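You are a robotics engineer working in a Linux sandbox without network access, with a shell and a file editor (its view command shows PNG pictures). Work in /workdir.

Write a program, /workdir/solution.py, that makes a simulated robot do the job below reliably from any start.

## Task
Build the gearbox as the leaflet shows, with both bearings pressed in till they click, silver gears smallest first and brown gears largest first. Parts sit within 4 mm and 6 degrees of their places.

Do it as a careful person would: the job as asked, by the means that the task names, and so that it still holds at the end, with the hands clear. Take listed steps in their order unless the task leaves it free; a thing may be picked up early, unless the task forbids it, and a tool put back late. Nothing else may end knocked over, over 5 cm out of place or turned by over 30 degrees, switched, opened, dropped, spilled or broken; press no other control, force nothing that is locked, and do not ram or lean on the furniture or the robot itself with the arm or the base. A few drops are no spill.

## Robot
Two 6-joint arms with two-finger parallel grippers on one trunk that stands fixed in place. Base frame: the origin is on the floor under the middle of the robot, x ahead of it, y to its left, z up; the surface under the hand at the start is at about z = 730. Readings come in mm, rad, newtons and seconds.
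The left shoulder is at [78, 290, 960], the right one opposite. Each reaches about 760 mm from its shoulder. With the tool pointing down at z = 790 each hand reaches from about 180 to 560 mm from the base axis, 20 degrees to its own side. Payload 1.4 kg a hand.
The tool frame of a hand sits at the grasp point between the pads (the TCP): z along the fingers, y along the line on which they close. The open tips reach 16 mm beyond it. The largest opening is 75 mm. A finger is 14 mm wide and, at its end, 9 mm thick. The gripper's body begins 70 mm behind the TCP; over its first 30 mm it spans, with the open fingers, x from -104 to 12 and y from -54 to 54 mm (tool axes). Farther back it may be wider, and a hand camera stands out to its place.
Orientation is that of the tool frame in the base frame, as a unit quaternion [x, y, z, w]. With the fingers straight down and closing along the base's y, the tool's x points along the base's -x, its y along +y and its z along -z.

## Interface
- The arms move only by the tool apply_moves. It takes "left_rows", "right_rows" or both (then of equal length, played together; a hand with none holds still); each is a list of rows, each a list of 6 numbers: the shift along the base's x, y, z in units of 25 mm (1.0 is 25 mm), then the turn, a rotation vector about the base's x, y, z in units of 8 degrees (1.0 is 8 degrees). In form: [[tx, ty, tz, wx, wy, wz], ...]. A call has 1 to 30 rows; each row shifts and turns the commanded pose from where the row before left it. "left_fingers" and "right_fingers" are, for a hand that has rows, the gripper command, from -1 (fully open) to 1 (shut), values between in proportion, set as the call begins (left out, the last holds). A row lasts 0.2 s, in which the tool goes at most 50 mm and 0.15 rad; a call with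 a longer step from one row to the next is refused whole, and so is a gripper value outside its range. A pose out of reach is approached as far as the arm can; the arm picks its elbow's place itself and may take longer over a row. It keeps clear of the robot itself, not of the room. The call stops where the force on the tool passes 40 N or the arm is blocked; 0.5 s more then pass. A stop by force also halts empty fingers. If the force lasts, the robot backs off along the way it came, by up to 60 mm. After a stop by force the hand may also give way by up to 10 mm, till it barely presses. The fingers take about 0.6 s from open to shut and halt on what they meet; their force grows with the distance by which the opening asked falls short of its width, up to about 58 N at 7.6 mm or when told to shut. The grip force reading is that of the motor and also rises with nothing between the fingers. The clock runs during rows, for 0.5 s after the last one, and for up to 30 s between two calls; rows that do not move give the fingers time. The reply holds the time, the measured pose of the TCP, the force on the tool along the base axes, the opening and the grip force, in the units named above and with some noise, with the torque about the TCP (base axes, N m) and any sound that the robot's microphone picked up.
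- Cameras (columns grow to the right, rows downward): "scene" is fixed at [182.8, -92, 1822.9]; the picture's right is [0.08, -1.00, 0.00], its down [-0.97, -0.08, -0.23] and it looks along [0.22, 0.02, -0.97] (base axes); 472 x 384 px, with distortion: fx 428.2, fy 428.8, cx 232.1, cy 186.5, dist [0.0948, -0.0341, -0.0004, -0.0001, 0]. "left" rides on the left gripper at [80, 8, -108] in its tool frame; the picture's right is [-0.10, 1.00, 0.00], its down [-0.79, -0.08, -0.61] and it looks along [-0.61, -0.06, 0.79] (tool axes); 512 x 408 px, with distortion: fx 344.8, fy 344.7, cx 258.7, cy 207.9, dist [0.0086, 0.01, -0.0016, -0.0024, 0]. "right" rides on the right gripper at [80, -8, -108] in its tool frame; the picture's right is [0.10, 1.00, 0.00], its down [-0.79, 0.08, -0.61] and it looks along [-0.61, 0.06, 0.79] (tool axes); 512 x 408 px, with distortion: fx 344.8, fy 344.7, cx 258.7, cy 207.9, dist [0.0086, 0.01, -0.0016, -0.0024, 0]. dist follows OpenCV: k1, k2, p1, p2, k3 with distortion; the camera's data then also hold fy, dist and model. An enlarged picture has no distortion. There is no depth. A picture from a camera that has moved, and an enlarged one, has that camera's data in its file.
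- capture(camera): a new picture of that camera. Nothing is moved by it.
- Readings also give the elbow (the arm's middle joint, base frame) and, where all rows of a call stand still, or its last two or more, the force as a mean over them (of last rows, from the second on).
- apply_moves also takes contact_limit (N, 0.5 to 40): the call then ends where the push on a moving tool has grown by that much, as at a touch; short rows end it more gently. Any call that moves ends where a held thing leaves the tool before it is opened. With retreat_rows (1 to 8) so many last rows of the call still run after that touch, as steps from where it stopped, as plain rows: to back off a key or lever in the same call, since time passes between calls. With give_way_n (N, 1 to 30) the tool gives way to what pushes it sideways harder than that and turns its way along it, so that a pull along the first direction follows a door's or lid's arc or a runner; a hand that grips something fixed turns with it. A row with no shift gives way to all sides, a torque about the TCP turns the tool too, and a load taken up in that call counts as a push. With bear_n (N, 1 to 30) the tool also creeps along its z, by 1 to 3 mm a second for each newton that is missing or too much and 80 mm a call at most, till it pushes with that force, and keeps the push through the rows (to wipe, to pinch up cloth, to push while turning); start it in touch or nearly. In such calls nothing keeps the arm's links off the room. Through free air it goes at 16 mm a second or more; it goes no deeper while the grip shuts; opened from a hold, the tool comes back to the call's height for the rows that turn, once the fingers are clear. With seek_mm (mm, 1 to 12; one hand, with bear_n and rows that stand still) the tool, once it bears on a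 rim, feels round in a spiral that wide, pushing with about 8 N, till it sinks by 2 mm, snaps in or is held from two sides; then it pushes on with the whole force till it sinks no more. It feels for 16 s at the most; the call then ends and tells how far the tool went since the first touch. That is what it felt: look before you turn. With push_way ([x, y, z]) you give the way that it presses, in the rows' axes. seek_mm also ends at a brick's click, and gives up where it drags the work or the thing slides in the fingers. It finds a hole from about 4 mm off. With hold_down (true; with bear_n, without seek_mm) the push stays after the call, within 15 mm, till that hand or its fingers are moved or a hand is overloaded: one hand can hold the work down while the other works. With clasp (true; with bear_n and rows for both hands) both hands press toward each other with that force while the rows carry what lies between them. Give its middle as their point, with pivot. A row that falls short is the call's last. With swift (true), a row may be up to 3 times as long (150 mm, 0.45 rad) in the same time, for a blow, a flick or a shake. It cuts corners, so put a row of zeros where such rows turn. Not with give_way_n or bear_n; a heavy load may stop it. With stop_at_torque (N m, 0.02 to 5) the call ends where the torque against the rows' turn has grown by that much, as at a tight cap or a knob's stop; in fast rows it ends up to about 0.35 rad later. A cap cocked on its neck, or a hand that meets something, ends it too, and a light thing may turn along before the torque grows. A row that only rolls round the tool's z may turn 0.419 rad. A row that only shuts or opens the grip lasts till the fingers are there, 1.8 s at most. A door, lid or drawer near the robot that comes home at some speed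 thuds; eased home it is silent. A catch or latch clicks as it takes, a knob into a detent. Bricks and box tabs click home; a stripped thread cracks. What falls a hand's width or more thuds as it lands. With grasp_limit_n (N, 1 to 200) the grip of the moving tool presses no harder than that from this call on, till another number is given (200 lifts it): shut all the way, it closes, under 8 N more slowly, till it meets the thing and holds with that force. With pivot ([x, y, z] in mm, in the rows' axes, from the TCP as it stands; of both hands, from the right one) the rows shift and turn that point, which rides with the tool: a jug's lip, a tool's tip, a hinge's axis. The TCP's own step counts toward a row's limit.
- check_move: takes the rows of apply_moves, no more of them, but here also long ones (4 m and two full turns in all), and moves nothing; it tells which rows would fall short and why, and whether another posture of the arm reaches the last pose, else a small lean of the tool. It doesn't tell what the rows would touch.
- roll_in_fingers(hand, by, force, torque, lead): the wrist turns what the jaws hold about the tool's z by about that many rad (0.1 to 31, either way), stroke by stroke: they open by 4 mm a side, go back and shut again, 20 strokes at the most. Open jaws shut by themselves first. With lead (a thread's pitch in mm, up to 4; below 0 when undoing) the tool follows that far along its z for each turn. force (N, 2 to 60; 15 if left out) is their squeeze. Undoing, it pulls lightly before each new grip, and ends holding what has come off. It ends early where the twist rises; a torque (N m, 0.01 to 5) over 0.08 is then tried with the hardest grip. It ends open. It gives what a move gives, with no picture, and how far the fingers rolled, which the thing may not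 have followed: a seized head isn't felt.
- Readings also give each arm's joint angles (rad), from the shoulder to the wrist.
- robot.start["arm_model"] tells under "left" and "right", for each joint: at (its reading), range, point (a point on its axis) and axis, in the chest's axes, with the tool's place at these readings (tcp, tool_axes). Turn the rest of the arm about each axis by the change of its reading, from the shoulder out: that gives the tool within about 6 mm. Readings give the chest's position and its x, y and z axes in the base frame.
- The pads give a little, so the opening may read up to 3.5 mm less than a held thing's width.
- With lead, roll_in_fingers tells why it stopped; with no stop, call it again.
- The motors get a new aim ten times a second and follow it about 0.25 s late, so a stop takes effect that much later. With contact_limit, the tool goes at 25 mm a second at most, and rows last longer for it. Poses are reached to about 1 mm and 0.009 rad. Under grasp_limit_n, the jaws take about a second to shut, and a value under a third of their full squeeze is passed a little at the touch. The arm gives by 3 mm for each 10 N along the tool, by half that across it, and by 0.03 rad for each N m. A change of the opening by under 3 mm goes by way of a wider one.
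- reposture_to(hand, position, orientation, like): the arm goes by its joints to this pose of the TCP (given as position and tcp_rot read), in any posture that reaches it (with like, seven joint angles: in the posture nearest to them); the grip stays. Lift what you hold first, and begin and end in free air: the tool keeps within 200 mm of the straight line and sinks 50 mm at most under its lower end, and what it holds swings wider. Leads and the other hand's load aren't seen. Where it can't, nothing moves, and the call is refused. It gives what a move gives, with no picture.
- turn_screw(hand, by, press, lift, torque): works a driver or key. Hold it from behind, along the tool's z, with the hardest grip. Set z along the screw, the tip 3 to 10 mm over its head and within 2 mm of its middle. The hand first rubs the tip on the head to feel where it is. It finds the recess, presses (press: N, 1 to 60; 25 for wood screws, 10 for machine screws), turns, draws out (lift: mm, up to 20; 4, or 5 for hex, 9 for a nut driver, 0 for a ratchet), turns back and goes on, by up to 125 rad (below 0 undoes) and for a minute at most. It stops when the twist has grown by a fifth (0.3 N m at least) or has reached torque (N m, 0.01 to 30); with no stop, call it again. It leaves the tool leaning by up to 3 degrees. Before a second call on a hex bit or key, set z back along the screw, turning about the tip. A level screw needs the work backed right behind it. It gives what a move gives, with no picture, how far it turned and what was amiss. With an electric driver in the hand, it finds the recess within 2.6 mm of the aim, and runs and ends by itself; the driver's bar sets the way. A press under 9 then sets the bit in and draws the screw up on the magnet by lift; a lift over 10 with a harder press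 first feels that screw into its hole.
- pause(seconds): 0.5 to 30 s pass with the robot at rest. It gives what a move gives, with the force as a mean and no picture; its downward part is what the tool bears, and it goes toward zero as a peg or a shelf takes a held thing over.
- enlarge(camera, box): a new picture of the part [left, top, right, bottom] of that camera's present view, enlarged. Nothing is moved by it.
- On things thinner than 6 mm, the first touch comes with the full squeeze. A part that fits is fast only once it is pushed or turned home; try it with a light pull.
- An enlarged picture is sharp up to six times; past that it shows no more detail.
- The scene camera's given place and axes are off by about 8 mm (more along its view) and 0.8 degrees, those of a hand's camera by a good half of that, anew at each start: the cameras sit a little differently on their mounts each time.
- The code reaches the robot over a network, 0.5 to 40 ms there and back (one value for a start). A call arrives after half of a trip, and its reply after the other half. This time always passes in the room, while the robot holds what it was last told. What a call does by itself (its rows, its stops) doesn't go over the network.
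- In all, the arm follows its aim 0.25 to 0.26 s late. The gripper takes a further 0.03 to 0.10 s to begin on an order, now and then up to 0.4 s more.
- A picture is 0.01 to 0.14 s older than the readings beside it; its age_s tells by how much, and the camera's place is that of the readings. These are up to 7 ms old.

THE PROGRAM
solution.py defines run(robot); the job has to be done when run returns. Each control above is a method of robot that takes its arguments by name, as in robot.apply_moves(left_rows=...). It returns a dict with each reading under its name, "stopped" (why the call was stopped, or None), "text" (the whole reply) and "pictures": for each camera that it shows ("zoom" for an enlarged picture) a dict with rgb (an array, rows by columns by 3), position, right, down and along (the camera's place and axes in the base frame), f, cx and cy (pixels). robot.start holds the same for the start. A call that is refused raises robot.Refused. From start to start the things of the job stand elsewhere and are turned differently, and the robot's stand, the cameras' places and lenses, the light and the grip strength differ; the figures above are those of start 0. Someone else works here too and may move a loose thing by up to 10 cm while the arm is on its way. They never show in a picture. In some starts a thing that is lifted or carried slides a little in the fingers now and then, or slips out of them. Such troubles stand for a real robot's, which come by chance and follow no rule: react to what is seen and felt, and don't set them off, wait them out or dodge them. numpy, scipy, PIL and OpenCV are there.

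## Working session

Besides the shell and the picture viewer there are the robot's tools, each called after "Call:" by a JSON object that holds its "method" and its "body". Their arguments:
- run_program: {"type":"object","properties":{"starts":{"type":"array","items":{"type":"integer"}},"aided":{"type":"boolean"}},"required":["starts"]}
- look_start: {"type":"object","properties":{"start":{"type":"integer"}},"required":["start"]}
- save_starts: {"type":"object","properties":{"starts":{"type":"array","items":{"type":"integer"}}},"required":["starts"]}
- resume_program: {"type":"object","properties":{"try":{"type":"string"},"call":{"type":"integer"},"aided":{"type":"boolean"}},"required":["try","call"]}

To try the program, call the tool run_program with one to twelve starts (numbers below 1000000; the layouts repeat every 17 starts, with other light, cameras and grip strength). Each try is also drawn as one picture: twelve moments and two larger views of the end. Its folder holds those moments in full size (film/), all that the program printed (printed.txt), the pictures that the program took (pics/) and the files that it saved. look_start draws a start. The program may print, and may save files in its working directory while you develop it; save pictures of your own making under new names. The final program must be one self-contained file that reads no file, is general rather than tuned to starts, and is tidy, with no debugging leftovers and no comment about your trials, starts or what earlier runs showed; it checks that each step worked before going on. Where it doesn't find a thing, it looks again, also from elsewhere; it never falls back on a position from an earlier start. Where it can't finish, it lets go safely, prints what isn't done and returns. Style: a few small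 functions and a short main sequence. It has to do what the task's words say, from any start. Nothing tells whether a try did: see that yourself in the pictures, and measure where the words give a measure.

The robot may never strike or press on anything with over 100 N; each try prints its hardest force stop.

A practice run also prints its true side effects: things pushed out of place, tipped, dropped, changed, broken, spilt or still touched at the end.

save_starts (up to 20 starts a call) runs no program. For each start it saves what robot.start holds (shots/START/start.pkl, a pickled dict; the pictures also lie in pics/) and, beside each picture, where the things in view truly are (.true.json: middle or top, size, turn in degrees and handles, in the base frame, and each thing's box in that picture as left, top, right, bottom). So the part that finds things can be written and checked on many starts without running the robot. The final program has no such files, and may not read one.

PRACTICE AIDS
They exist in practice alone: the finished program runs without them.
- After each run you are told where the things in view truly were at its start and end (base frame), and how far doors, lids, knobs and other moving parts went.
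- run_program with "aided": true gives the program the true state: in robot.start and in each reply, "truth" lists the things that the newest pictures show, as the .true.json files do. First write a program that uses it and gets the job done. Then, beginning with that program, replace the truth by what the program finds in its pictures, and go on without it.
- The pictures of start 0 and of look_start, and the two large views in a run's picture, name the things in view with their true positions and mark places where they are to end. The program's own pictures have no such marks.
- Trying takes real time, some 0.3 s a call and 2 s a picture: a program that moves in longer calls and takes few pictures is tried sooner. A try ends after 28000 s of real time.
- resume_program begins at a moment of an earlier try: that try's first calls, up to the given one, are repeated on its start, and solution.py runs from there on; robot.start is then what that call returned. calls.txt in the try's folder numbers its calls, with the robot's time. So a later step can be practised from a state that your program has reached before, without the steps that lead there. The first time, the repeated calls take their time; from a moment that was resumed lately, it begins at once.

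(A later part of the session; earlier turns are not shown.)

Call:
{"method": "run_program", "body": {"starts": [0], "aided": true}}

```text
start 0: the program ran to its end; ended at 1 s after 8 calls; force stops 0; side effects: none; picture: runs/003_start0/film.png
truly, at the start (base frame, mm): silver gear shaft middle [324.0, 161.0, 777.0], turned -79.0 degrees; small silver gear middle [271.0, -85.0, 736.0], turned -106.0 degrees; medium silver gear middle [510.0, -319.0, 736.0], turned 180.0 degrees; large silver gear middle [555.0, -241.0, 740.0], turned -61.0 degrees; brown gear shaft middle [272.0, 164.0, 769.0], turned -168.0 degrees; large brown gear middle [554.0, 60.0, 740.0], turned -5.0 degrees; medium brown gear middle [606.0, 319.0, 736.0], turned -103.0 degrees; small brown gear middle [338.0, -251.0, 736.0], turned -164.0 degrees; shaft bridge middle [420.0, -231.0, 736.0], turned -89.0 degrees; small red-sealed bearing middle [633.0, 134.0, 734.0], turned -151.0 degrees; large red-sealed bearing middle [538.0, 134.0, 740.0], turned 179.0 degrees; cork clutch disc middle [368.0, -435.0, 744.0], turned -90.0 degrees; shaft block middle [376.0, 202.0, 742.0], turned -91.0 degrees; cork clutch disc middle [368.0, -579.0, 744.0], turned -76.0 degrees; ribbed drain board middle [440.0, -507.0, 736.0], turned -90.0 degrees; cork clutch disc middle [512.0, -435.0, 744.0], turned -62.0 degrees
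truly, at the end (base frame, mm): silver gear shaft middle [324.0, 161.0, 777.0], turned -79.0 degrees; small silver gear middle [271.0, -85.0, 736.0], turned -106.0 degrees; medium silver gear middle [510.0, -319.0, 736.0], turned 180.0 degrees; large silver gear middle [555.0, -241.0, 740.0], turned -61.0 degrees; brown gear shaft middle [272.0, 164.0, 769.0], turned -168.0 degrees; large brown gear middle [554.0, 60.0, 740.0], turned -5.0 degrees; medium brown gear middle [606.0, 319.0, 736.0], turned -103.0 degrees; small brown gear middle [338.0, -251.0, 736.0], turned -164.0 degrees; shaft bridge middle [420.0, -231.0, 736.0], turned -89.0 degrees; small red-sealed bearing middle [633.0, 134.0, 734.0], turned -151.0 degrees; large red-sealed bearing middle [538.0, 134.0, 740.0], turned 179.0 degrees; cork clutch disc middle [368.0, -435.0, 744.0], turned -90.0 degrees; shaft block middle [376.0, 202.0, 742.0], turned -91.0 degrees; cork clutch disc middle [368.0, -579.0, 744.0], turned -76.0 degrees; ribbed drain board middle [440.0, -507.0, 736.0], turned -90.0 degrees; cork clutch disc middle [512.0, -435.0, 744.0], turned -62.0 degrees
p_z': [734.0, 746.0]}, {'name': 'cork clutch disc', 'centre': [368.0, -435.0, 744.0], 'size': [114.0, 114.0, 3.0], 'yaw': -90.0, 'tilt': 0, 'foot_top_z': [743.0, 746.0]}, {'name': 'shaft block', 'centre': [376.0, 202.0, 742.0], 'size': [124.0, 160.0, 24.0], 'yaw': -91.0, 'tilt': 0, 'foot_top_z': [730.0, 754.0]}, {'name': 'cork clutch disc', 'centre': [368.0, -579.0, 744.0], 'size': [114.0, 114.0, 3.0], 'yaw': -76.0, 'tilt': 0, 'foot_top_z': [743.0, 746.0]}, {'name': 'ribbed drain board', 'centre': [440.0, -507.0, 736.0], 'size': [284.0, 284.0, 13.0], 'yaw': -90.0, 'tilt': 0, 'foot_top_z': [730.0, 743.0]}, {'name': 'cork clutch disc',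 'centre': [512.0, -435.0, 744.0], 'size': [114.0, 114.0, 3.0], 'yaw': -62.0, 'tilt': 0, 'foot_top_z': [743.0, 746.0]}]
['Refused', 'start']
dict_keys(['stopped', 'text', '2.38 times; it has an f, cx and cy of its own', 'truth', 'pictures']) 2.38 times; it has an f, cx and cy of its own {'position': array([ 182.8,  -92. , 1822.9]), 'right': array([ 0.0822, -0.9966,  0.    ]), 'down': array([-0.971 , -0.0801, -0.2251]), 'along': array([ 0.2243,  0.0185, -0.9743]), 'f': 1017.8, 'cx': 264.2, 'cy': 464.6, 'age_s': 0.118} (383, 472, 3)
dict_keys(['stopped', 'text', 'time', 'left_position', 'left_tcp_rot', 'left_force', 'left_mean force', 'left_wrist_torque', 'left_width', 'left_gripper_force', 'left_joint angles', 'left_elbow', 'right_position', 'right_tcp_rot', 'right_force', 'right_mean force', 'right_wrist_torque', 'right_width', 'right_gripper_force', 'right_joint angles', 'right_elbow', "left joints allow a turn about the tool's z of", 'chest position', 'chest axes', 'truth', 'pictures']) time: 0.8
left_position: [300.5, 143.9, 984.1]
left_tcp_rot: [0.004, 1.0, -0.005, 0.001]
left_force: [-0.4, -0.3, 0.6]
left_mean force: [0.35, -0.36, 0.12]
left_wrist_torque: [0.04, -0.01, 0.0]
left_width: 75.3
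left_gripper_force: 0.0
left_joint angles: [0.499, 0.197, 0.0, 1.593, 1.344, 1.562, 0.49]
left_elbow: [120.6, 265.3, 1220.2]
right_position: [272.8, -448.3, 982.6]
right_tcp_rot: [0.004, 1.0, -0.002, -0.001]
right_force: [0.1, -0.1, -0.5]
right_mean force: [-0.12, -0.35, 0.14]
right_wrist_torque: [0.01, 0.01, -0.01]
right_width: 74.9
right_gripper_force: 0.0
right_joint angles: [-0.522, 0.093, 0.0, 1.716, 1.333, 1.578, -0.511]
right_elbow: [101.9, -321.7, 1223.1]
left joints allow a turn about the tool's z of: [2.618, -1.571]
chest position: [0.6, 0.8, 960.4]
chest axes: [[1.0, 0.0, 0.0], [0.0, 1.0, 0.0], [0.0, 0.0, 1.0]] dict_keys([])
```

```bash
cd /workdir; ls -R runs/003_start0; head -c 3500 runs/003_start0/printed.txt; cat runs/003_start0/calls.txt
```

```text
runs/003_start0:
calls.txt
film
film.png
pics
printed.txt
solution.py

runs/003_start0/film:
00_0s.png
01_0s.png
02_0s.png
03_0s.png
04_0s.png
05_0s.png
06_1s.png
07_1s.png
08_1s.png
09_1s.png
10_1s.png
11_1s.png

runs/003_start0/pics:
000_left.json
000_left.png
000_right.json
000_right.png
000_scene.json
000_scene.png
001_zoom.json
001_zoom.png
002_zoom.json
002_zoom.png
003_zoom.json
003_zoom.png
004_zoom.json
004_zoom.png
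005_zoom.json
005_zoom.png
006_zoom.json
006_zoom.png
007_zoom.json
007_zoom.png
dict_keys(['stopped', 'text', 'time', 'left_position', 'left_tcp_rot', 'left_force', 'left_wrist_torque', 'left_width', 'left_gripper_force', 'left_joint angles', 'left_elbow', 'right_position', 'right_tcp_rot', 'right_force', 'right_wrist_torque', 'right_width', 'right_gripper_force', 'right_joint angles', 'right_elbow', 'chest position', 'chest axes', 'truth', 'pictures', 'arm_model'])
{'left': {'at': [0.49864, 0.19757, 0.0, 1.59331, 1.34408, 1.56207, 0.49009], 'range': [[-2.58309, 3.01942], [-1.53589, 2.05949], [0.0, 0.0], [0.03491, 3.05433], [-1.53589, 1.53589], [0.03491, 3.10669], [-2.05949, 2.05949]], 'point': [[60.0, 300.0, -40.9], [77.6, 290.4, 0.0], [77.6, 290.4, 0.0], [123.1, 265.6, 258.9], [344.5, 145.0, 263.9], [379.7, 125.9, 190.2], [345.0, 144.4, 154.6]], 'axis': [[0.0, 0.0, -1.0], [0.4783, 0.8782, 0.0], [0.0, 0.0, 0.0], [0.4783, 0.8782, 0.0], [0.4783, 0.8782, 0.0], [0.8782, -0.4783, 0.0066], [-0.0016, 0.0108, 0.9999]], 'slides': [False, False, False, False, False, False, False], 'tcp': [301.2, 143.4, 23.5], 'tool_axes': [[-1.0, 0.0085, -0.0017], [0.0086, 0.9999, -0.0108], [0.0016, -0.0108, -0.9999]]}, 'right': {'at': [-0.52098, 0.09268, 0.0, 1.71583, 1.33326, 1.57743, -0.51208], 'range': [[-2.58309, 3.01942], [-1.53589, 2.05949], [0.0, 0.0], [0.03491, 3.05433], [-1.53589, 1.53589], [0.03491, 3.10669], [-2.05949, 2.05949]], 'point': [[60.0, -300.0, -40.9], [77.4, -309.9, 0.0], [77.4, -309.9, 0.0], [98.6, -322.1, 262.9], [317.3, -447.6, 263.5], [351.6, -467.3, 189.5], [317.2, -447.8, 154.2]], 'axis': [[0.0, 0.0, 1.0], [0.4977, 0.8674, 0.0], [0.0, 0.0, 0.0], [0.4977, 0.8674, 0.0], [0.4977, 0.8674, 0.0], [-0.8674, 0.4977, 0.0002], [-0.0035, -0.0057, -1.0]], 'slides': [False, False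, False, False, False, False, False], 'tcp': [272.7, -448.2, 23.3], 'tool_axes': [[-1.0, 0.0088, 0.0034], [0.0088, 0.9999, -0.0057], [-0.0035, -0.0057, -1.0]]}}
[{'name': 'silver gear shaft', 'centre': [324.0, 161.0, 777.0], 'size': [23.0, 23.0, 78.0], 'yaw': -79.0, 'tilt': 0, 'foot_top_z': [738.0, 816.0]}, {'name': 'small silver gear', 'centre': [271.0, -85.0, 736.0], 'size': [31.0, 31.0, 13.0], 'yaw': -106.0, 'tilt': 0, 'foot_top_z': [730.0, 743.0]}, {'name': 'medium silver gear', 'centre': [510.0, -319.0, 736.0], 'size': [37.0, 37.0, 13.0], 'yaw': 180.0, 'tilt': 0, 'foot_top_z': [730.0, 743.0]}, {'name': 'large silver gear', 'centre': [555.0, -241.0, 740.0], 'size': [45.0, 45.0, 13.0], 'yaw': -61.0, 'tilt': 0, 'foot_top_z': [734.0, 747.0]}, {'name': 'brown gear shaft', 'centre': [272.0, 164.0, 769.0], 'size': [27.0, 27.0, 78.0], 'yaw': -168.0, 'tilt': 0, 'foot_top_z': [730.0, 808.0]}, {'name': 'large brown gear', 'centre': [554.0, 60.0, 740.0], 'size': [53.0, 53.0, 13.0], 'yaw': -5.0, 'tilt': 0, 'foot_top_z': [734.0, 747.0]}, {'name': 'medium brown gear', 'centre': [606.0, 319.0, 736.0], 'size': [47.0, 47.0, 13.0], 'yaw': -103.0, 'tilt': 0, 'foot_top_z': [730.0, 743.0]}, {'name': 'small brown gear', 'centre': [338.0, -251.0, 736.0], 'size': [39.0, 39.0, 13.0], 'yaw': -164.0, 'tilt': 0, 'foot_top_z': [730.0, 743.0]}, {'name': 'shaft bridge', 'centre': [420.0, -231.0, 736.0], 'size': [184.0, 28.0, 12.0], 'yaw': -89.0, 'tilt': 0, 'foot_top_z': [730.0, 742.0]}, {'name': 'small red-sealed bearing', 'centre': [633.0, 134.0, 734.0], 'size': [28.0, 28.0, 8.0], 'yaw': -151.0, 'tilt': 0, 'foot_top_z': [730.0, 738.0]}, {'name': 'large red-sealed bearing', 'centre': [538.0, 134.0, 740.0], 'size': [40.0, 40.0, 12.0], 'yaw': 179.0, 'tilt': 0, 'foot_top_z': [7341 0.0 s enlarge
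2 0.0 s enlarge
3 0.1 s enlarge
4 0.1 s enlarge
5 0.1 s enlarge
6 0.1 s enlarge
7 0.1 s enlarge
8 0.8 s apply_moves
```

View /workdir/runs/003_start0/film.png

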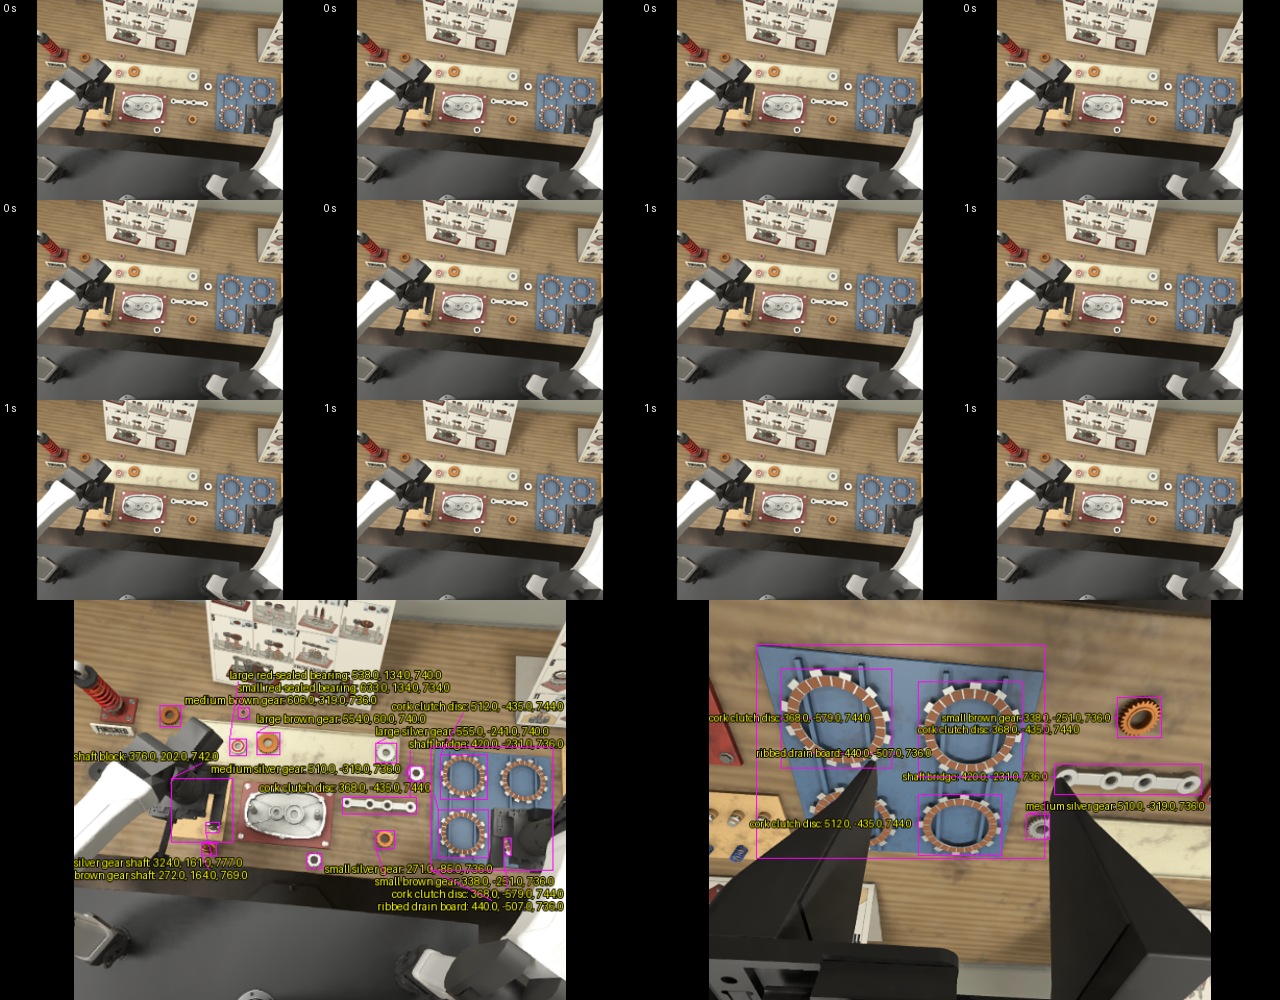

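```bash
cd /workdir; cat > dev/tile.py <<'E'
import sys, cv2, numpy as np, glob
def tile(files, out, cols=3, scale=1.0, label=True):
    ims=[]
    for f in files:
        im=cv2.imread(f) if isinstance(f,str) else f
        if scale!=1: im=cv2.resize(im,None,fx=scale,fy=scale,interpolation=cv2.INTER_CUBIC if scale>1 else cv2.INTER_AREA)
        if label and isinstance(f,str): cv2.putText(im,f.split('/')[-1][:-4],(3,14),0,0.45,(0,255,255),1)
        ims.append(im)
    H=max(i.shape[0] for i in ims); W=max(i.shape[1] for i in ims)
    rows=(len(ims)+cols-1)//cols
    o=np.zeros((rows*H,cols*W,3),np.uint8)
    for k,i in enumerate(ims):
        o[k//cols*H:k//cols*H+i.shape[0],k%cols*W:k%cols*W+i.shape[1]]=i
    cv2.imwrite(out,o)
if __name__=='__main__':
    tile(sys.argv[4:],sys.argv[1],int(sys.argv[2]),float(sys.argv[3]))
E
python3 dev/tile.py dev/t.png 3 1.2 runs/003_start0/pics/00[1-7]_zoom.png
```

```text
(no output)
```

View /workdir/dev/t.png

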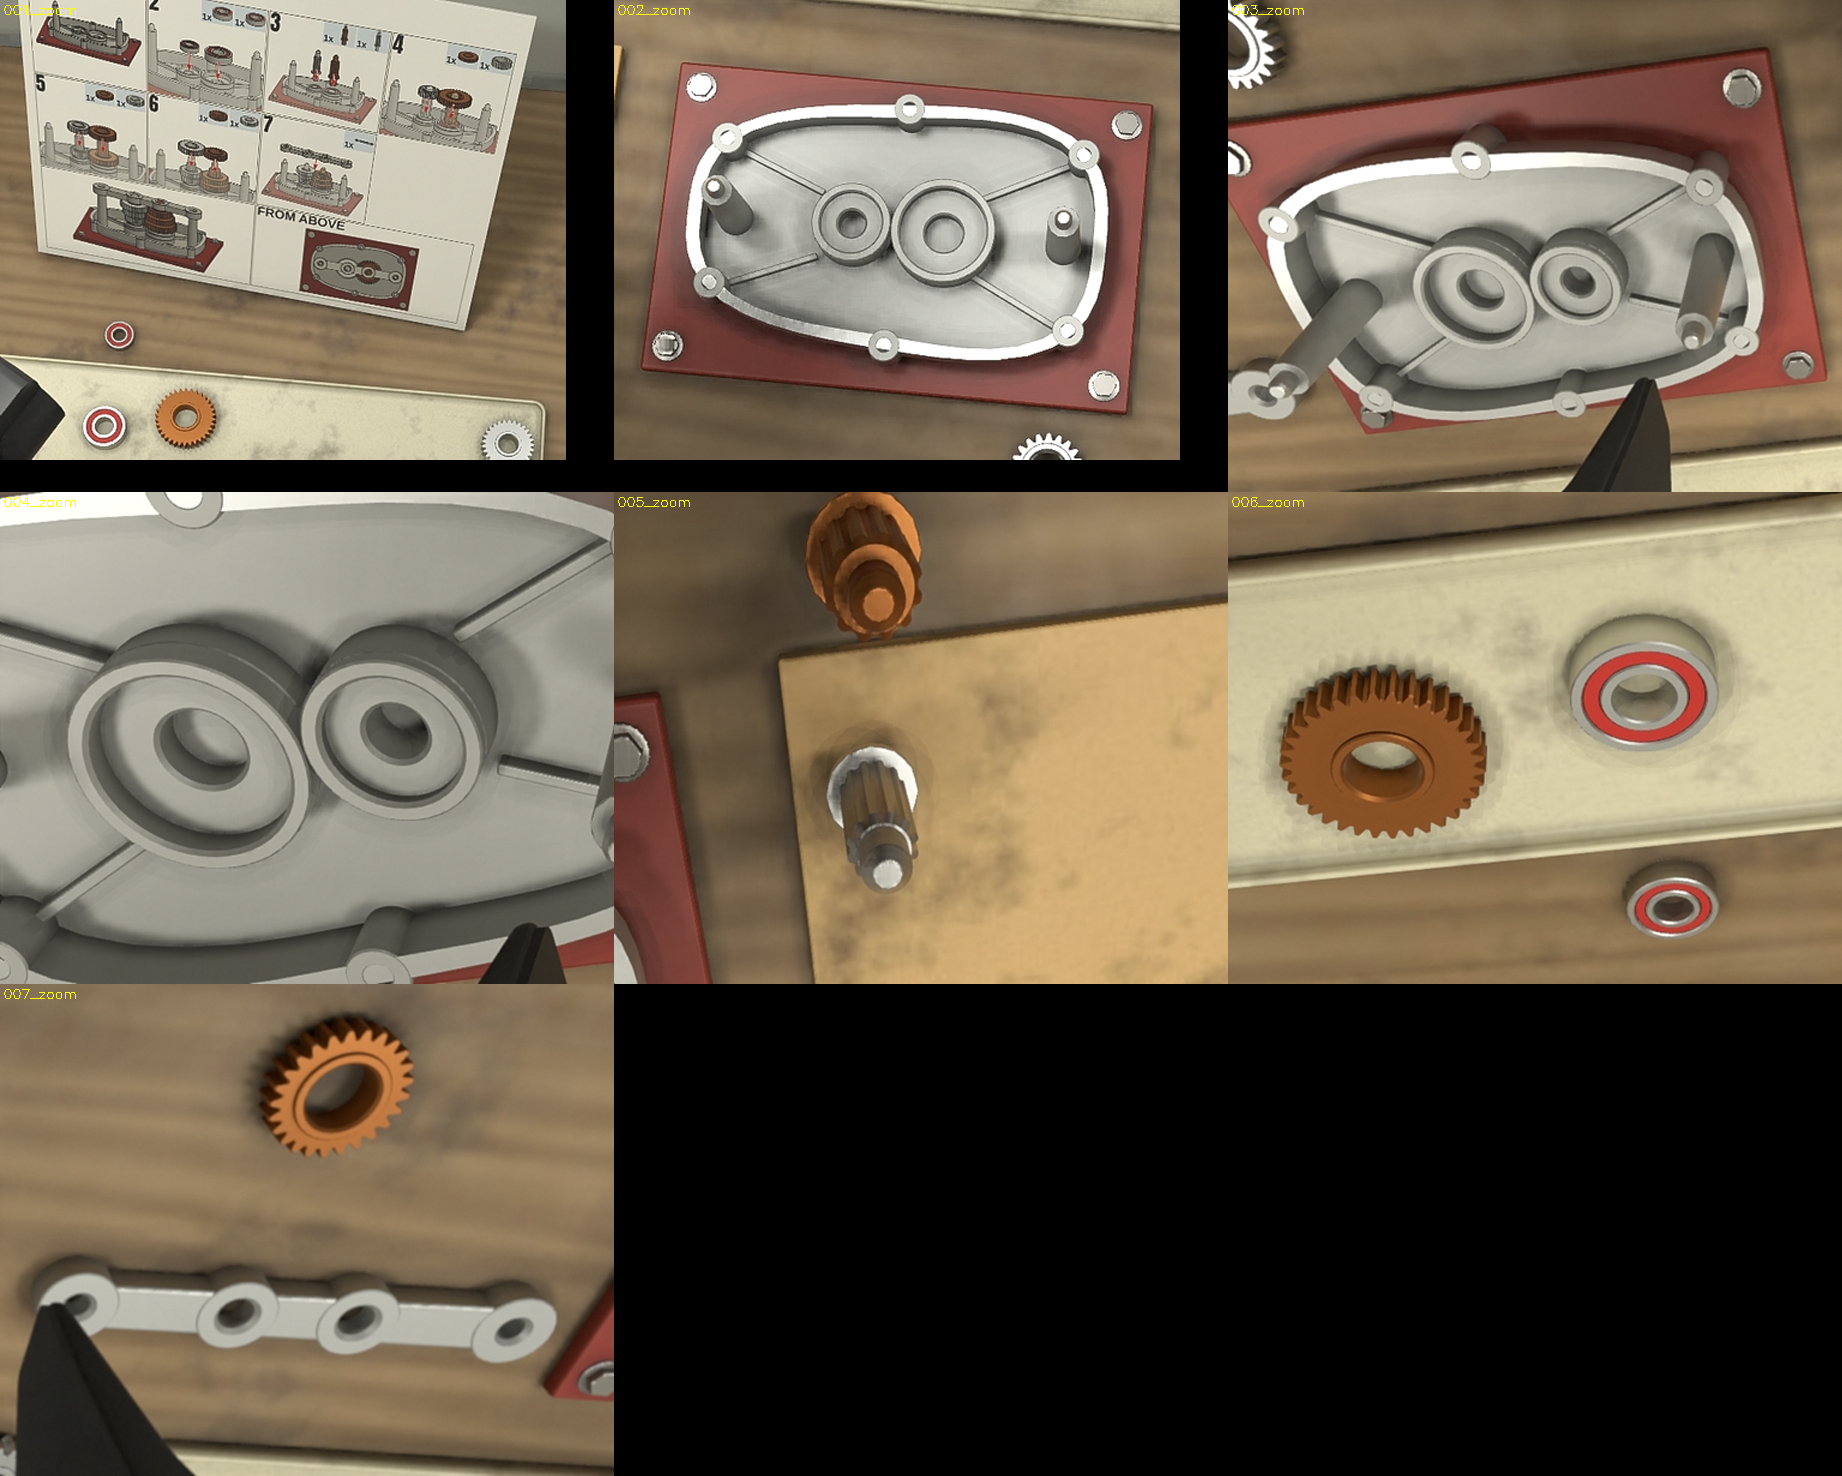

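```bash
cd /workdir; cat > solution.py <<'E'
import numpy as np, pickle, cv2
def proj(p,X):
    d=np.asarray(X,float)-p['position']
    x,y=d@p['right']/(d@p['along']),d@p['down']/(d@p['along'])
    r2=x*x+y*y; k=1+p['dist'][0]*r2+p['dist'][1]*r2*r2
    return p['cx']+p['f']*x*k,p['cy']+p['f']*y*k
def run(robot):
    p=robot.start['pictures']['scene']
    if p['position'][2]>1800:
        for b in ([130,0,200,57],[180,0,250,57],[235,0,305,57],[130,35,200,92],[175,25,245,82],[210,55,280,112]):
            robot.enlarge(camera='scene', box=b)
    else:
        for t in robot.start['truth']:
            if 'gear shaft' in t['name']:
                u,v=proj(p,t['centre'])
                robot.enlarge(camera='scene', box=[int(u-36),int(v-30),int(u+36),int(v+30)])
E
```

```text
(no output)
```

Call:
{"method": "run_program", "body": {"starts": [0,5,14,4], "aided": true}}

```text
start 0: the program ran to its end; ended at 0 s after 6 calls; force stops 0; side effects: none; picture: runs/004_start0/film.png
truly, at the start (base frame, mm): silver gear shaft middle [324.0, 161.0, 777.0], turned -79.0 degrees; small silver gear middle [271.0, -85.0, 736.0], turned -106.0 degrees; medium silver gear middle [510.0, -319.0, 736.0], turned 180.0 degrees; large silver gear middle [555.0, -241.0, 740.0], turned -61.0 degrees; brown gear shaft middle [272.0, 164.0, 769.0], turned -168.0 degrees; large brown gear middle [554.0, 60.0, 740.0], turned -5.0 degrees; medium brown gear middle [606.0, 319.0, 736.0], turned -103.0 degrees; small brown gear middle [338.0, -251.0, 736.0], turned -164.0 degrees; shaft bridge middle [420.0, -231.0, 736.0], turned -89.0 degrees; small red-sealed bearing middle [633.0, 134.0, 734.0], turned -151.0 degrees; large red-sealed bearing middle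 [538.0, 134.0, 740.0], turned 179.0 degrees; cork clutch disc middle [368.0, -435.0, 744.0], turned -90.0 degrees; shaft block middle [376.0, 202.0, 742.0], turned -91.0 degrees; cork clutch disc middle [368.0, -579.0, 744.0], turned -76.0 degrees; ribbed drain board middle [440.0, -507.0, 736.0], turned -90.0 degrees; cork clutch disc middle [512.0, -435.0, 744.0], turned -62.0 degrees
truly, at the end (base frame, mm): silver gear shaft middle [324.0, 161.0, 777.0], turned -79.0 degrees; small silver gear middle [271.0, -85.0, 736.0], turned -106.0 degrees; medium silver gear middle [510.0, -319.0, 736.0], turned 180.0 degrees; large silver gear middle [555.0, -241.0, 740.0], turned -61.0 degrees; brown gear shaft middle [272.0, 164.0, 769.0], turned -168.0 degrees; large brown gear middle [554.0, 60.0, 740.0], turned -5.0 degrees; medium brown gear middle [606.0, 319.0, 736.0], turned -103.0 degrees; small brown gear middle [338.0, -251.0, 736.0], turned -164.0 degrees; shaft bridge middle [420.0, -231.0, 736.0], turned -89.0 degrees; small red-sealed bearing middle [633.0, 134.0, 734.0], turned -151.0 degrees; large red-sealed bearing middle [538.0, 134.0, 740.0], turned 179.0 degrees; cork clutch disc middle [368.0, -435.0, 744.0], turned -90.0 degrees; shaft block middle [376.0, 202.0, 742.0], turned -91.0 degrees; cork clutch disc middle [368.0, -579.0, 744.0], turned -76.0 degrees; ribbed drain board middle [440.0, -507.0, 736.0], turned -90.0 degrees; cork clutch disc middle [512.0, -435.0, 744.0], turned -62.0 degrees

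start 5: the program ran to its end; ended at 0 s after 2 calls; force stops 0; side effects: none; picture: runs/004_start5/film.png
truly, at the start (base frame, mm): silver gear shaft middle [450.0, 55.0, 746.0], turned 74.0 degrees; small silver gear middle [250.0, 279.0, 736.0], turned 58.0 degrees; medium silver gear middle [301.0, -304.0, 736.0], turned 152.0 degrees; large silver gear middle [510.0, -290.0, 740.0], turned 103.0 degrees; brown gear shaft middle [311.0, -167.0, 777.0], turned -44.0 degrees; large brown gear middle [495.0, 92.0, 740.0], turned 114.0 degrees; medium brown gear middle [465.0, 172.0, 740.0], turned 60.0 degrees; small brown gear middle [487.0, -47.0, 740.0], turned 12.0 degrees; shaft bridge middle [231.0, -162.0, 736.0], turned 93.0 degrees; small red-sealed bearing middle [225.0, 203.0, 734.0], turned 145.0 degrees; large red-sealed bearing middle [226.0, 32.0, 736.0], turned -75.0 degrees; yellow bump stop middle [290.0, 430.0, 741.0], turned -90.0 degrees; black spring cap middle [390.0, 410.0, 739.0], turned -90.0 degrees; spring collar middle [290.0, 660.0, 739.0], turned -90.0 degrees; red shock spring middle [460.0, 650.0, 787.0], turned -90.0 degrees; long gear tray middle [498.0, -71.0, 735.0], turned -89.0 degrees
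truly, at the end (base frame, mm): silver gear shaft middle [450.0, 55.0, 746.0], turned 74.0 degrees; small silver gear middle [250.0, 279.0, 736.0], turned 58.0 degrees; medium silver gear middle [301.0, -304.0, 736.0], turned 152.0 degrees; large silver gear middle [510.0, -290.0, 740.0], turned 103.0 degrees; brown gear shaft middle [311.0, -167.0, 777.0], turned -44.0 degrees; large brown gear middle [495.0, 92.0, 740.0], turned 114.0 degrees; medium brown gear middle [465.0, 172.0, 740.0], turned 60.0 degrees; small brown gear middle [487.0, -47.0, 740.0], turned 12.0 degrees; shaft bridge middle [231.0, -162.0, 736.0], turned 93.0 degrees; small red-sealed bearing middle [225.0, 203.0, 734.0], turned 145.0 degrees; large red-sealed bearing middle [226.0, 32.0, 736.0], turned -75.0 degrees; yellow bump stop middle [290.0, 430.0, 741.0], turned -90.0 degrees; black spring cap middle [390.0, 410.0, 739.0], turned -90.0 degrees; spring collar middle [290.0, 660.0, 739.0], turned -90.0 degrees; red shock spring middle [460.0, 650.0, 787.0], turned -90.0 degrees; long gear tray middle [498.0, -71.0, 735.0], turned -89.0 degrees

start 14: the program ran to its end; ended at 0 s after 2 calls; force stops 0; side effects: none; picture: runs/004_start14/film.png
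truly, at the start (base frame, mm): silver gear shaft middle [430.0, -49.0, 747.0], turned -111.0 degrees; small silver gear middle [451.0, 245.0, 736.0], turned -95.0 degrees; medium silver gear middle [490.0, -226.0, 740.0], turned 37.0 degrees; large silver gear middle [257.0, -256.0, 736.0], turned -40.0 degrees; brown gear shaft middle [577.0, -16.0, 769.0], turned -147.0 degrees; large brown gear middle [499.0, 132.0, 740.0], turned -71.0 degrees; medium brown gear middle [226.0, 48.0, 736.0], turned -160.0 degrees; small brown gear middle [490.0, -65.0, 740.0], turned 154.0 degrees; shaft bridge middle [285.0, -189.0, 736.0], turned 177.0 degrees; small red-sealed bearing middle [413.0, -108.0, 738.0], turned -180.0 degrees; large red-sealed bearing middle [442.0, 307.0, 736.0], turned -88.0 degrees; shaft block middle [325.0, 153.0, 742.0], turned -90.0 degrees; long gear tray middle [509.0, -81.0, 735.0], turned -88.0 degrees; black spring cap middle [390.0, 410.0, 739.0], turned -90.0 degrees; cork clutch disc middle [318.0, -485.0, 744.0], turned -90.0 degrees; gearbox leaflet middle [731.0, 38.0, 863.0], turned -89.0 degrees
truly, at the end (base frame, mm): silver gear shaft middle [430.0, -49.0, 747.0], turned -111.0 degrees; small silver gear middle [451.0, 245.0, 736.0], turned -95.0 degrees; medium silver gear middle [490.0, -226.0, 740.0], turned 37.0 degrees; large silver gear middle [257.0, -256.0, 736.0], turned -40.0 degrees; brown gear shaft middle [577.0, -16.0, 769.0], turned -147.0 degrees; large brown gear middle [499.0, 132.0, 740.0], turned -71.0 degrees; medium brown gear middle [226.0, 48.0, 736.0], turned -160.0 degrees; small brown gear middle [490.0, -65.0, 740.0], turned 154.0 degrees; shaft bridge middle [285.0, -189.0, 736.0], turned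 177.0 degrees; small red-sealed bearing middle [413.0, -108.0, 738.0], turned -180.0 degrees; large red-sealed bearing middle [442.0, 307.0, 736.0], turned -88.0 degrees; shaft block middle [325.0, 153.0, 742.0], turned -90.0 degrees; long gear tray middle [509.0, -81.0, 735.0], turned -88.0 degrees; black spring cap middle [390.0, 410.0, 739.0], turned -90.0 degrees; cork clutch disc middle [318.0, -485.0, 744.0], turned -90.0 degrees; gearbox leaflet middle [731.0, 38.0, 863.0], turned -89.0 degrees

start 4: the program ran to its end; ended at 0 s after 2 calls; force stops 0; side effects: none; picture: runs/004_start4/film.png
truly, at the start (base frame, mm): silver gear shaft middle [579.0, 237.0, 769.0], turned -80.0 degrees; small silver gear middle [580.0, 32.0, 736.0], turned 117.0 degrees; medium silver gear middle [475.0, -135.0, 740.0], turned -71.0 degrees; large silver gear middle [414.0, 11.0, 740.0], turned 16.0 degrees; brown gear shaft middle [338.0, 275.0, 777.0], turned -16.0 degrees; large brown gear middle [495.0, 90.0, 740.0], turned -52.0 degrees; medium brown gear middle [220.0, 88.0, 736.0], turned 77.0 degrees; small brown gear middle [490.0, -46.0, 740.0], turned -26.0 degrees; shaft bridge middle [327.0, -198.0, 736.0], turned -73.0 degrees; small red-sealed bearing middle [440.0, 254.0, 744.0], turned 87.0 degrees; large red-sealed bearing middle [503.0, 365.0, 736.0], turned 50.0 degrees; cork clutch disc middle [318.0, -385.0, 744.0], turned -90.0 degrees; shaft block middle [329.0, 238.0, 742.0], turned -90.0 degrees; cork clutch disc middle [318.0, -529.0, 744.0], turned -76.0 degrees; ribbed drain board middle [390.0, -457.0, 736.0], turned -90.0 degrees; cork clutch disc middle [462.0, -385.0, 744.0], turned -62.0 degrees
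truly, at the end (base frame, mm): silver gear shaft middle [579.0, 237.0, 769.0], turned -80.0 degrees; small silver gear middle [580.0, 32.0, 736.0], turned 117.0 degrees; medium silver gear middle [475.0, -135.0, 740.0], turned -71.0 degrees; large silver gear middle [414.0, 11.0, 740.0], turned 16.0 degrees; brown gear shaft middle [338.0, 275.0, 777.0], turned -16.0 degrees; large brown gear middle [495.0, 90.0, 740.0], turned -52.0 degrees; medium brown gear middle [220.0, 88.0, 736.0], turned 77.0 degrees; small brown gear middle [490.0, -46.0, 740.0], turned -26.0 degrees; shaft bridge middle [327.0, -198.0, 736.0], turned -73.0 degrees; small red-sealed bearing middle [440.0, 254.0, 744.0], turned 87.0 degrees; large red-sealed bearing middle [503.0, 365.0, 736.0], turned 50.0 degrees; cork clutch disc middle [318.0, -385.0, 744.0], turned -90.0 degrees; shaft block middle [329.0, 238.0, 742.0], turned -90.0 degrees; cork clutch disc middle [318.0, -529.0, 744.0], turned -76.0 degrees; ribbed drain board middle [390.0, -457.0, 736.0], turned -90.0 degrees; cork clutch disc middle [462.0, -385.0, 744.0], turned -62.0 degrees
```

```bash
cd /workdir; python3 dev/tile.py dev/t.png 3 1.2 runs/004_start0/pics/*_zoom.png;  python3 dev/tile.py dev/t2.png 3 1.2 runs/004_start{5,14,4}/pics/*_zoom.png
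```

```text
(no output)
```

View /workdir/dev/t.png

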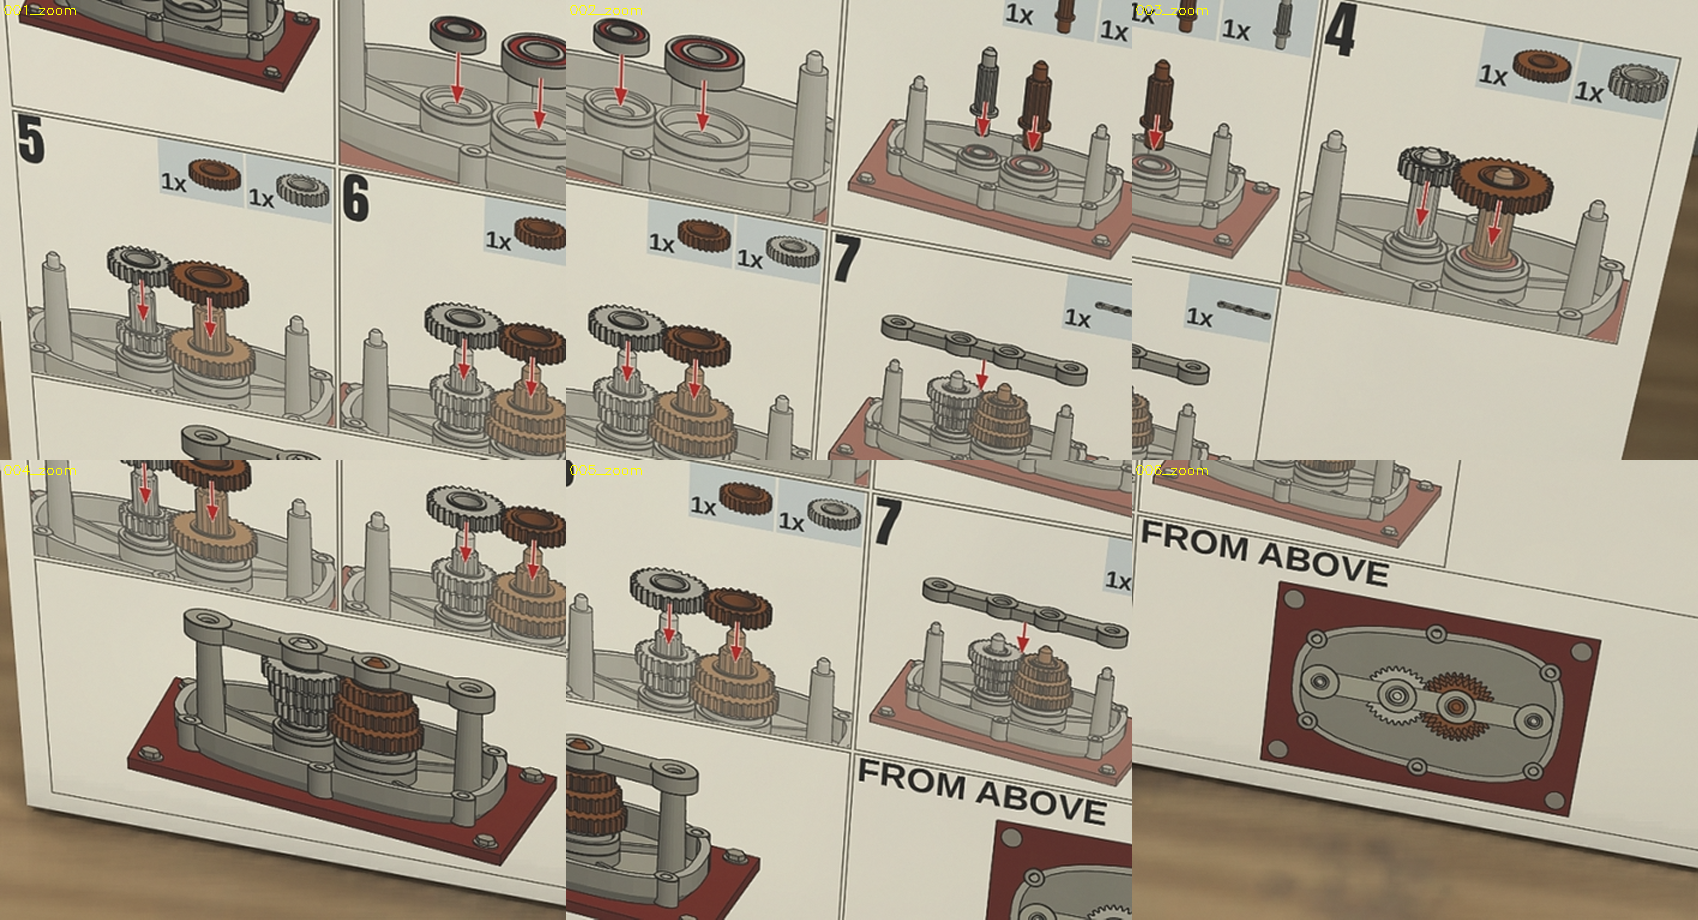

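View /workdir/dev/t2.png

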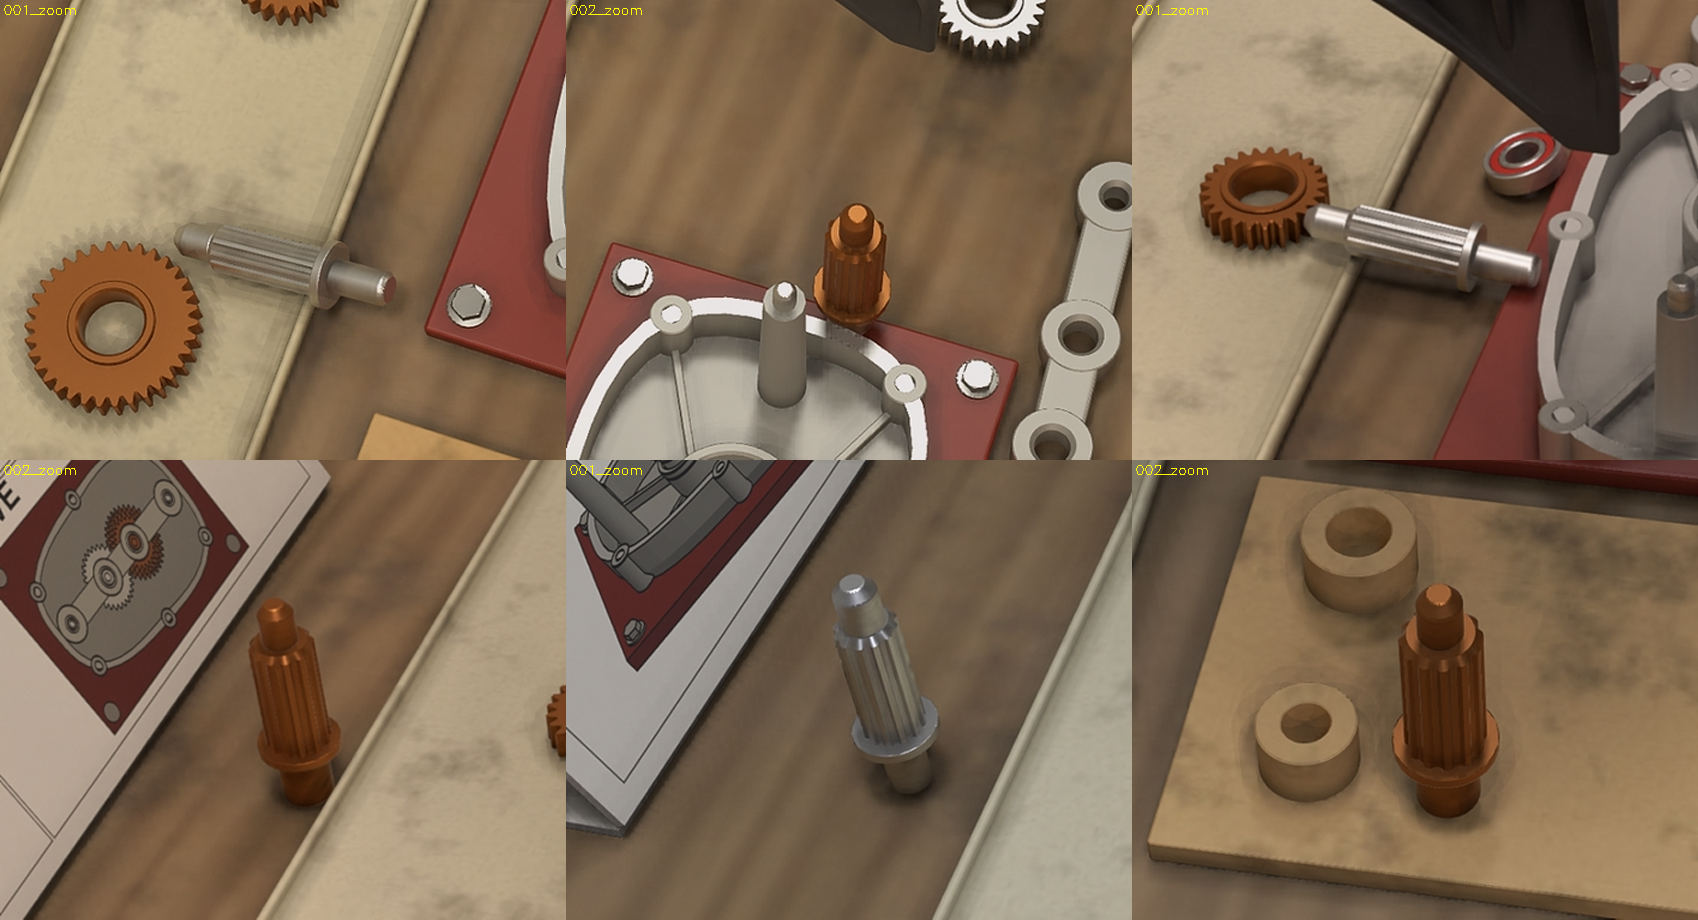

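```bash
cd /workdir; cat > solution.py <<'E'
import numpy as np, pickle, time, os
from scipy.spatial.transform import Rotation as Rot
np.set_printoptions(precision=2,suppress=True,linewidth=200)
LOG=[]
def down(yaw,pitch=0,roll=0):
    return Rot.from_euler('z',yaw,degrees=True)*Rot.from_euler('y',-pitch,degrees=True)*Rot.from_euler('x',roll,degrees=True)*Rot.from_quat([0,1,0,0])
class A:
    def __init__(s,robot):
        s.robot=robot; s.r=robot.start
    def pose(s,h): return np.array(s.r[h+'_position']),Rot.from_quat(s.r[h+'_tcp_rot'])
    def step(s,h,d,w,speed=30,**kw):
        n=int(max(1,np.ceil(np.linalg.norm(d)/speed),np.ceil(np.linalg.norm(w)/0.12)))
        rows=[list(np.r_[d/25/n,np.degrees(w)/8/n])]*n
        t=time.time()
        s.r=s.robot.apply_moves(**{h+'_rows':rows},**kw)
        return time.time()-t,n
    def go(s,h,p,R,it=3,**kw):
        for i in range(it):
            q,Q=s.pose(h)
            t=s.step(h,p-q,(R*Q.inv()).as_rotvec(),**kw)
            q,Q=s.pose(h)
            print(h,i,'err',q-p,np.degrees((Q*R.inv()).as_rotvec()),'F',s.r[h+'_force'],s.r['stopped'],'%.2f %d'%t)
    def shot(s,h,tag,boxes=()):
        t=time.time()
        c=s.robot.capture(camera=h)
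        z=[s.robot.enlarge(camera=h,box=b)['pictures']['zoom'] for b in boxes]
        print('pics',time.time()-t, [k for k in c])
        LOG.append(dict(h=h,tag=tag,r={k:v for k,v in s.r.items() if k not in('pictures',)},pic=c['pictures'][h],zooms=z,truth=c.get('truth')))
def run(robot):
    print(os.getcwd(), os.cpu_count())
    a=A(robot)
    H=np.array([375,-5,0.])
    for h,sg in(('left',-1),('right',1)):
        for yaw,off,z in((0,(0,0),930),(45,(20,0),900),(90,(0,0),930),(90,(0,-30),880),(90,(0,20),880),(70,(0,20),860)):
            a.go(h,H+[off[0],sg*off[1],z],down(sg*yaw))
            a.shot(h,'house',[[60,0,460,320]])
        for f in (-0.3,0.3,1):
            a.r=robot.apply_moves(**{h+'_rows':[[0]*6]*3,h+'_fingers':f})
            print(a.r[h+'_width'],a.r[h+'_gripper_force'],a.pose(h)[0])
            a.shot(h,'fing',[[160,130,360,290]])
        a.go(h,np.array([300,-sg*330,980.]),down(0),it=1,**{h+'_fingers':-1})
    pickle.dump(dict(log=LOG,start=robot.start),open('log.pkl','wb'))
E
```

```text
(no output)
```

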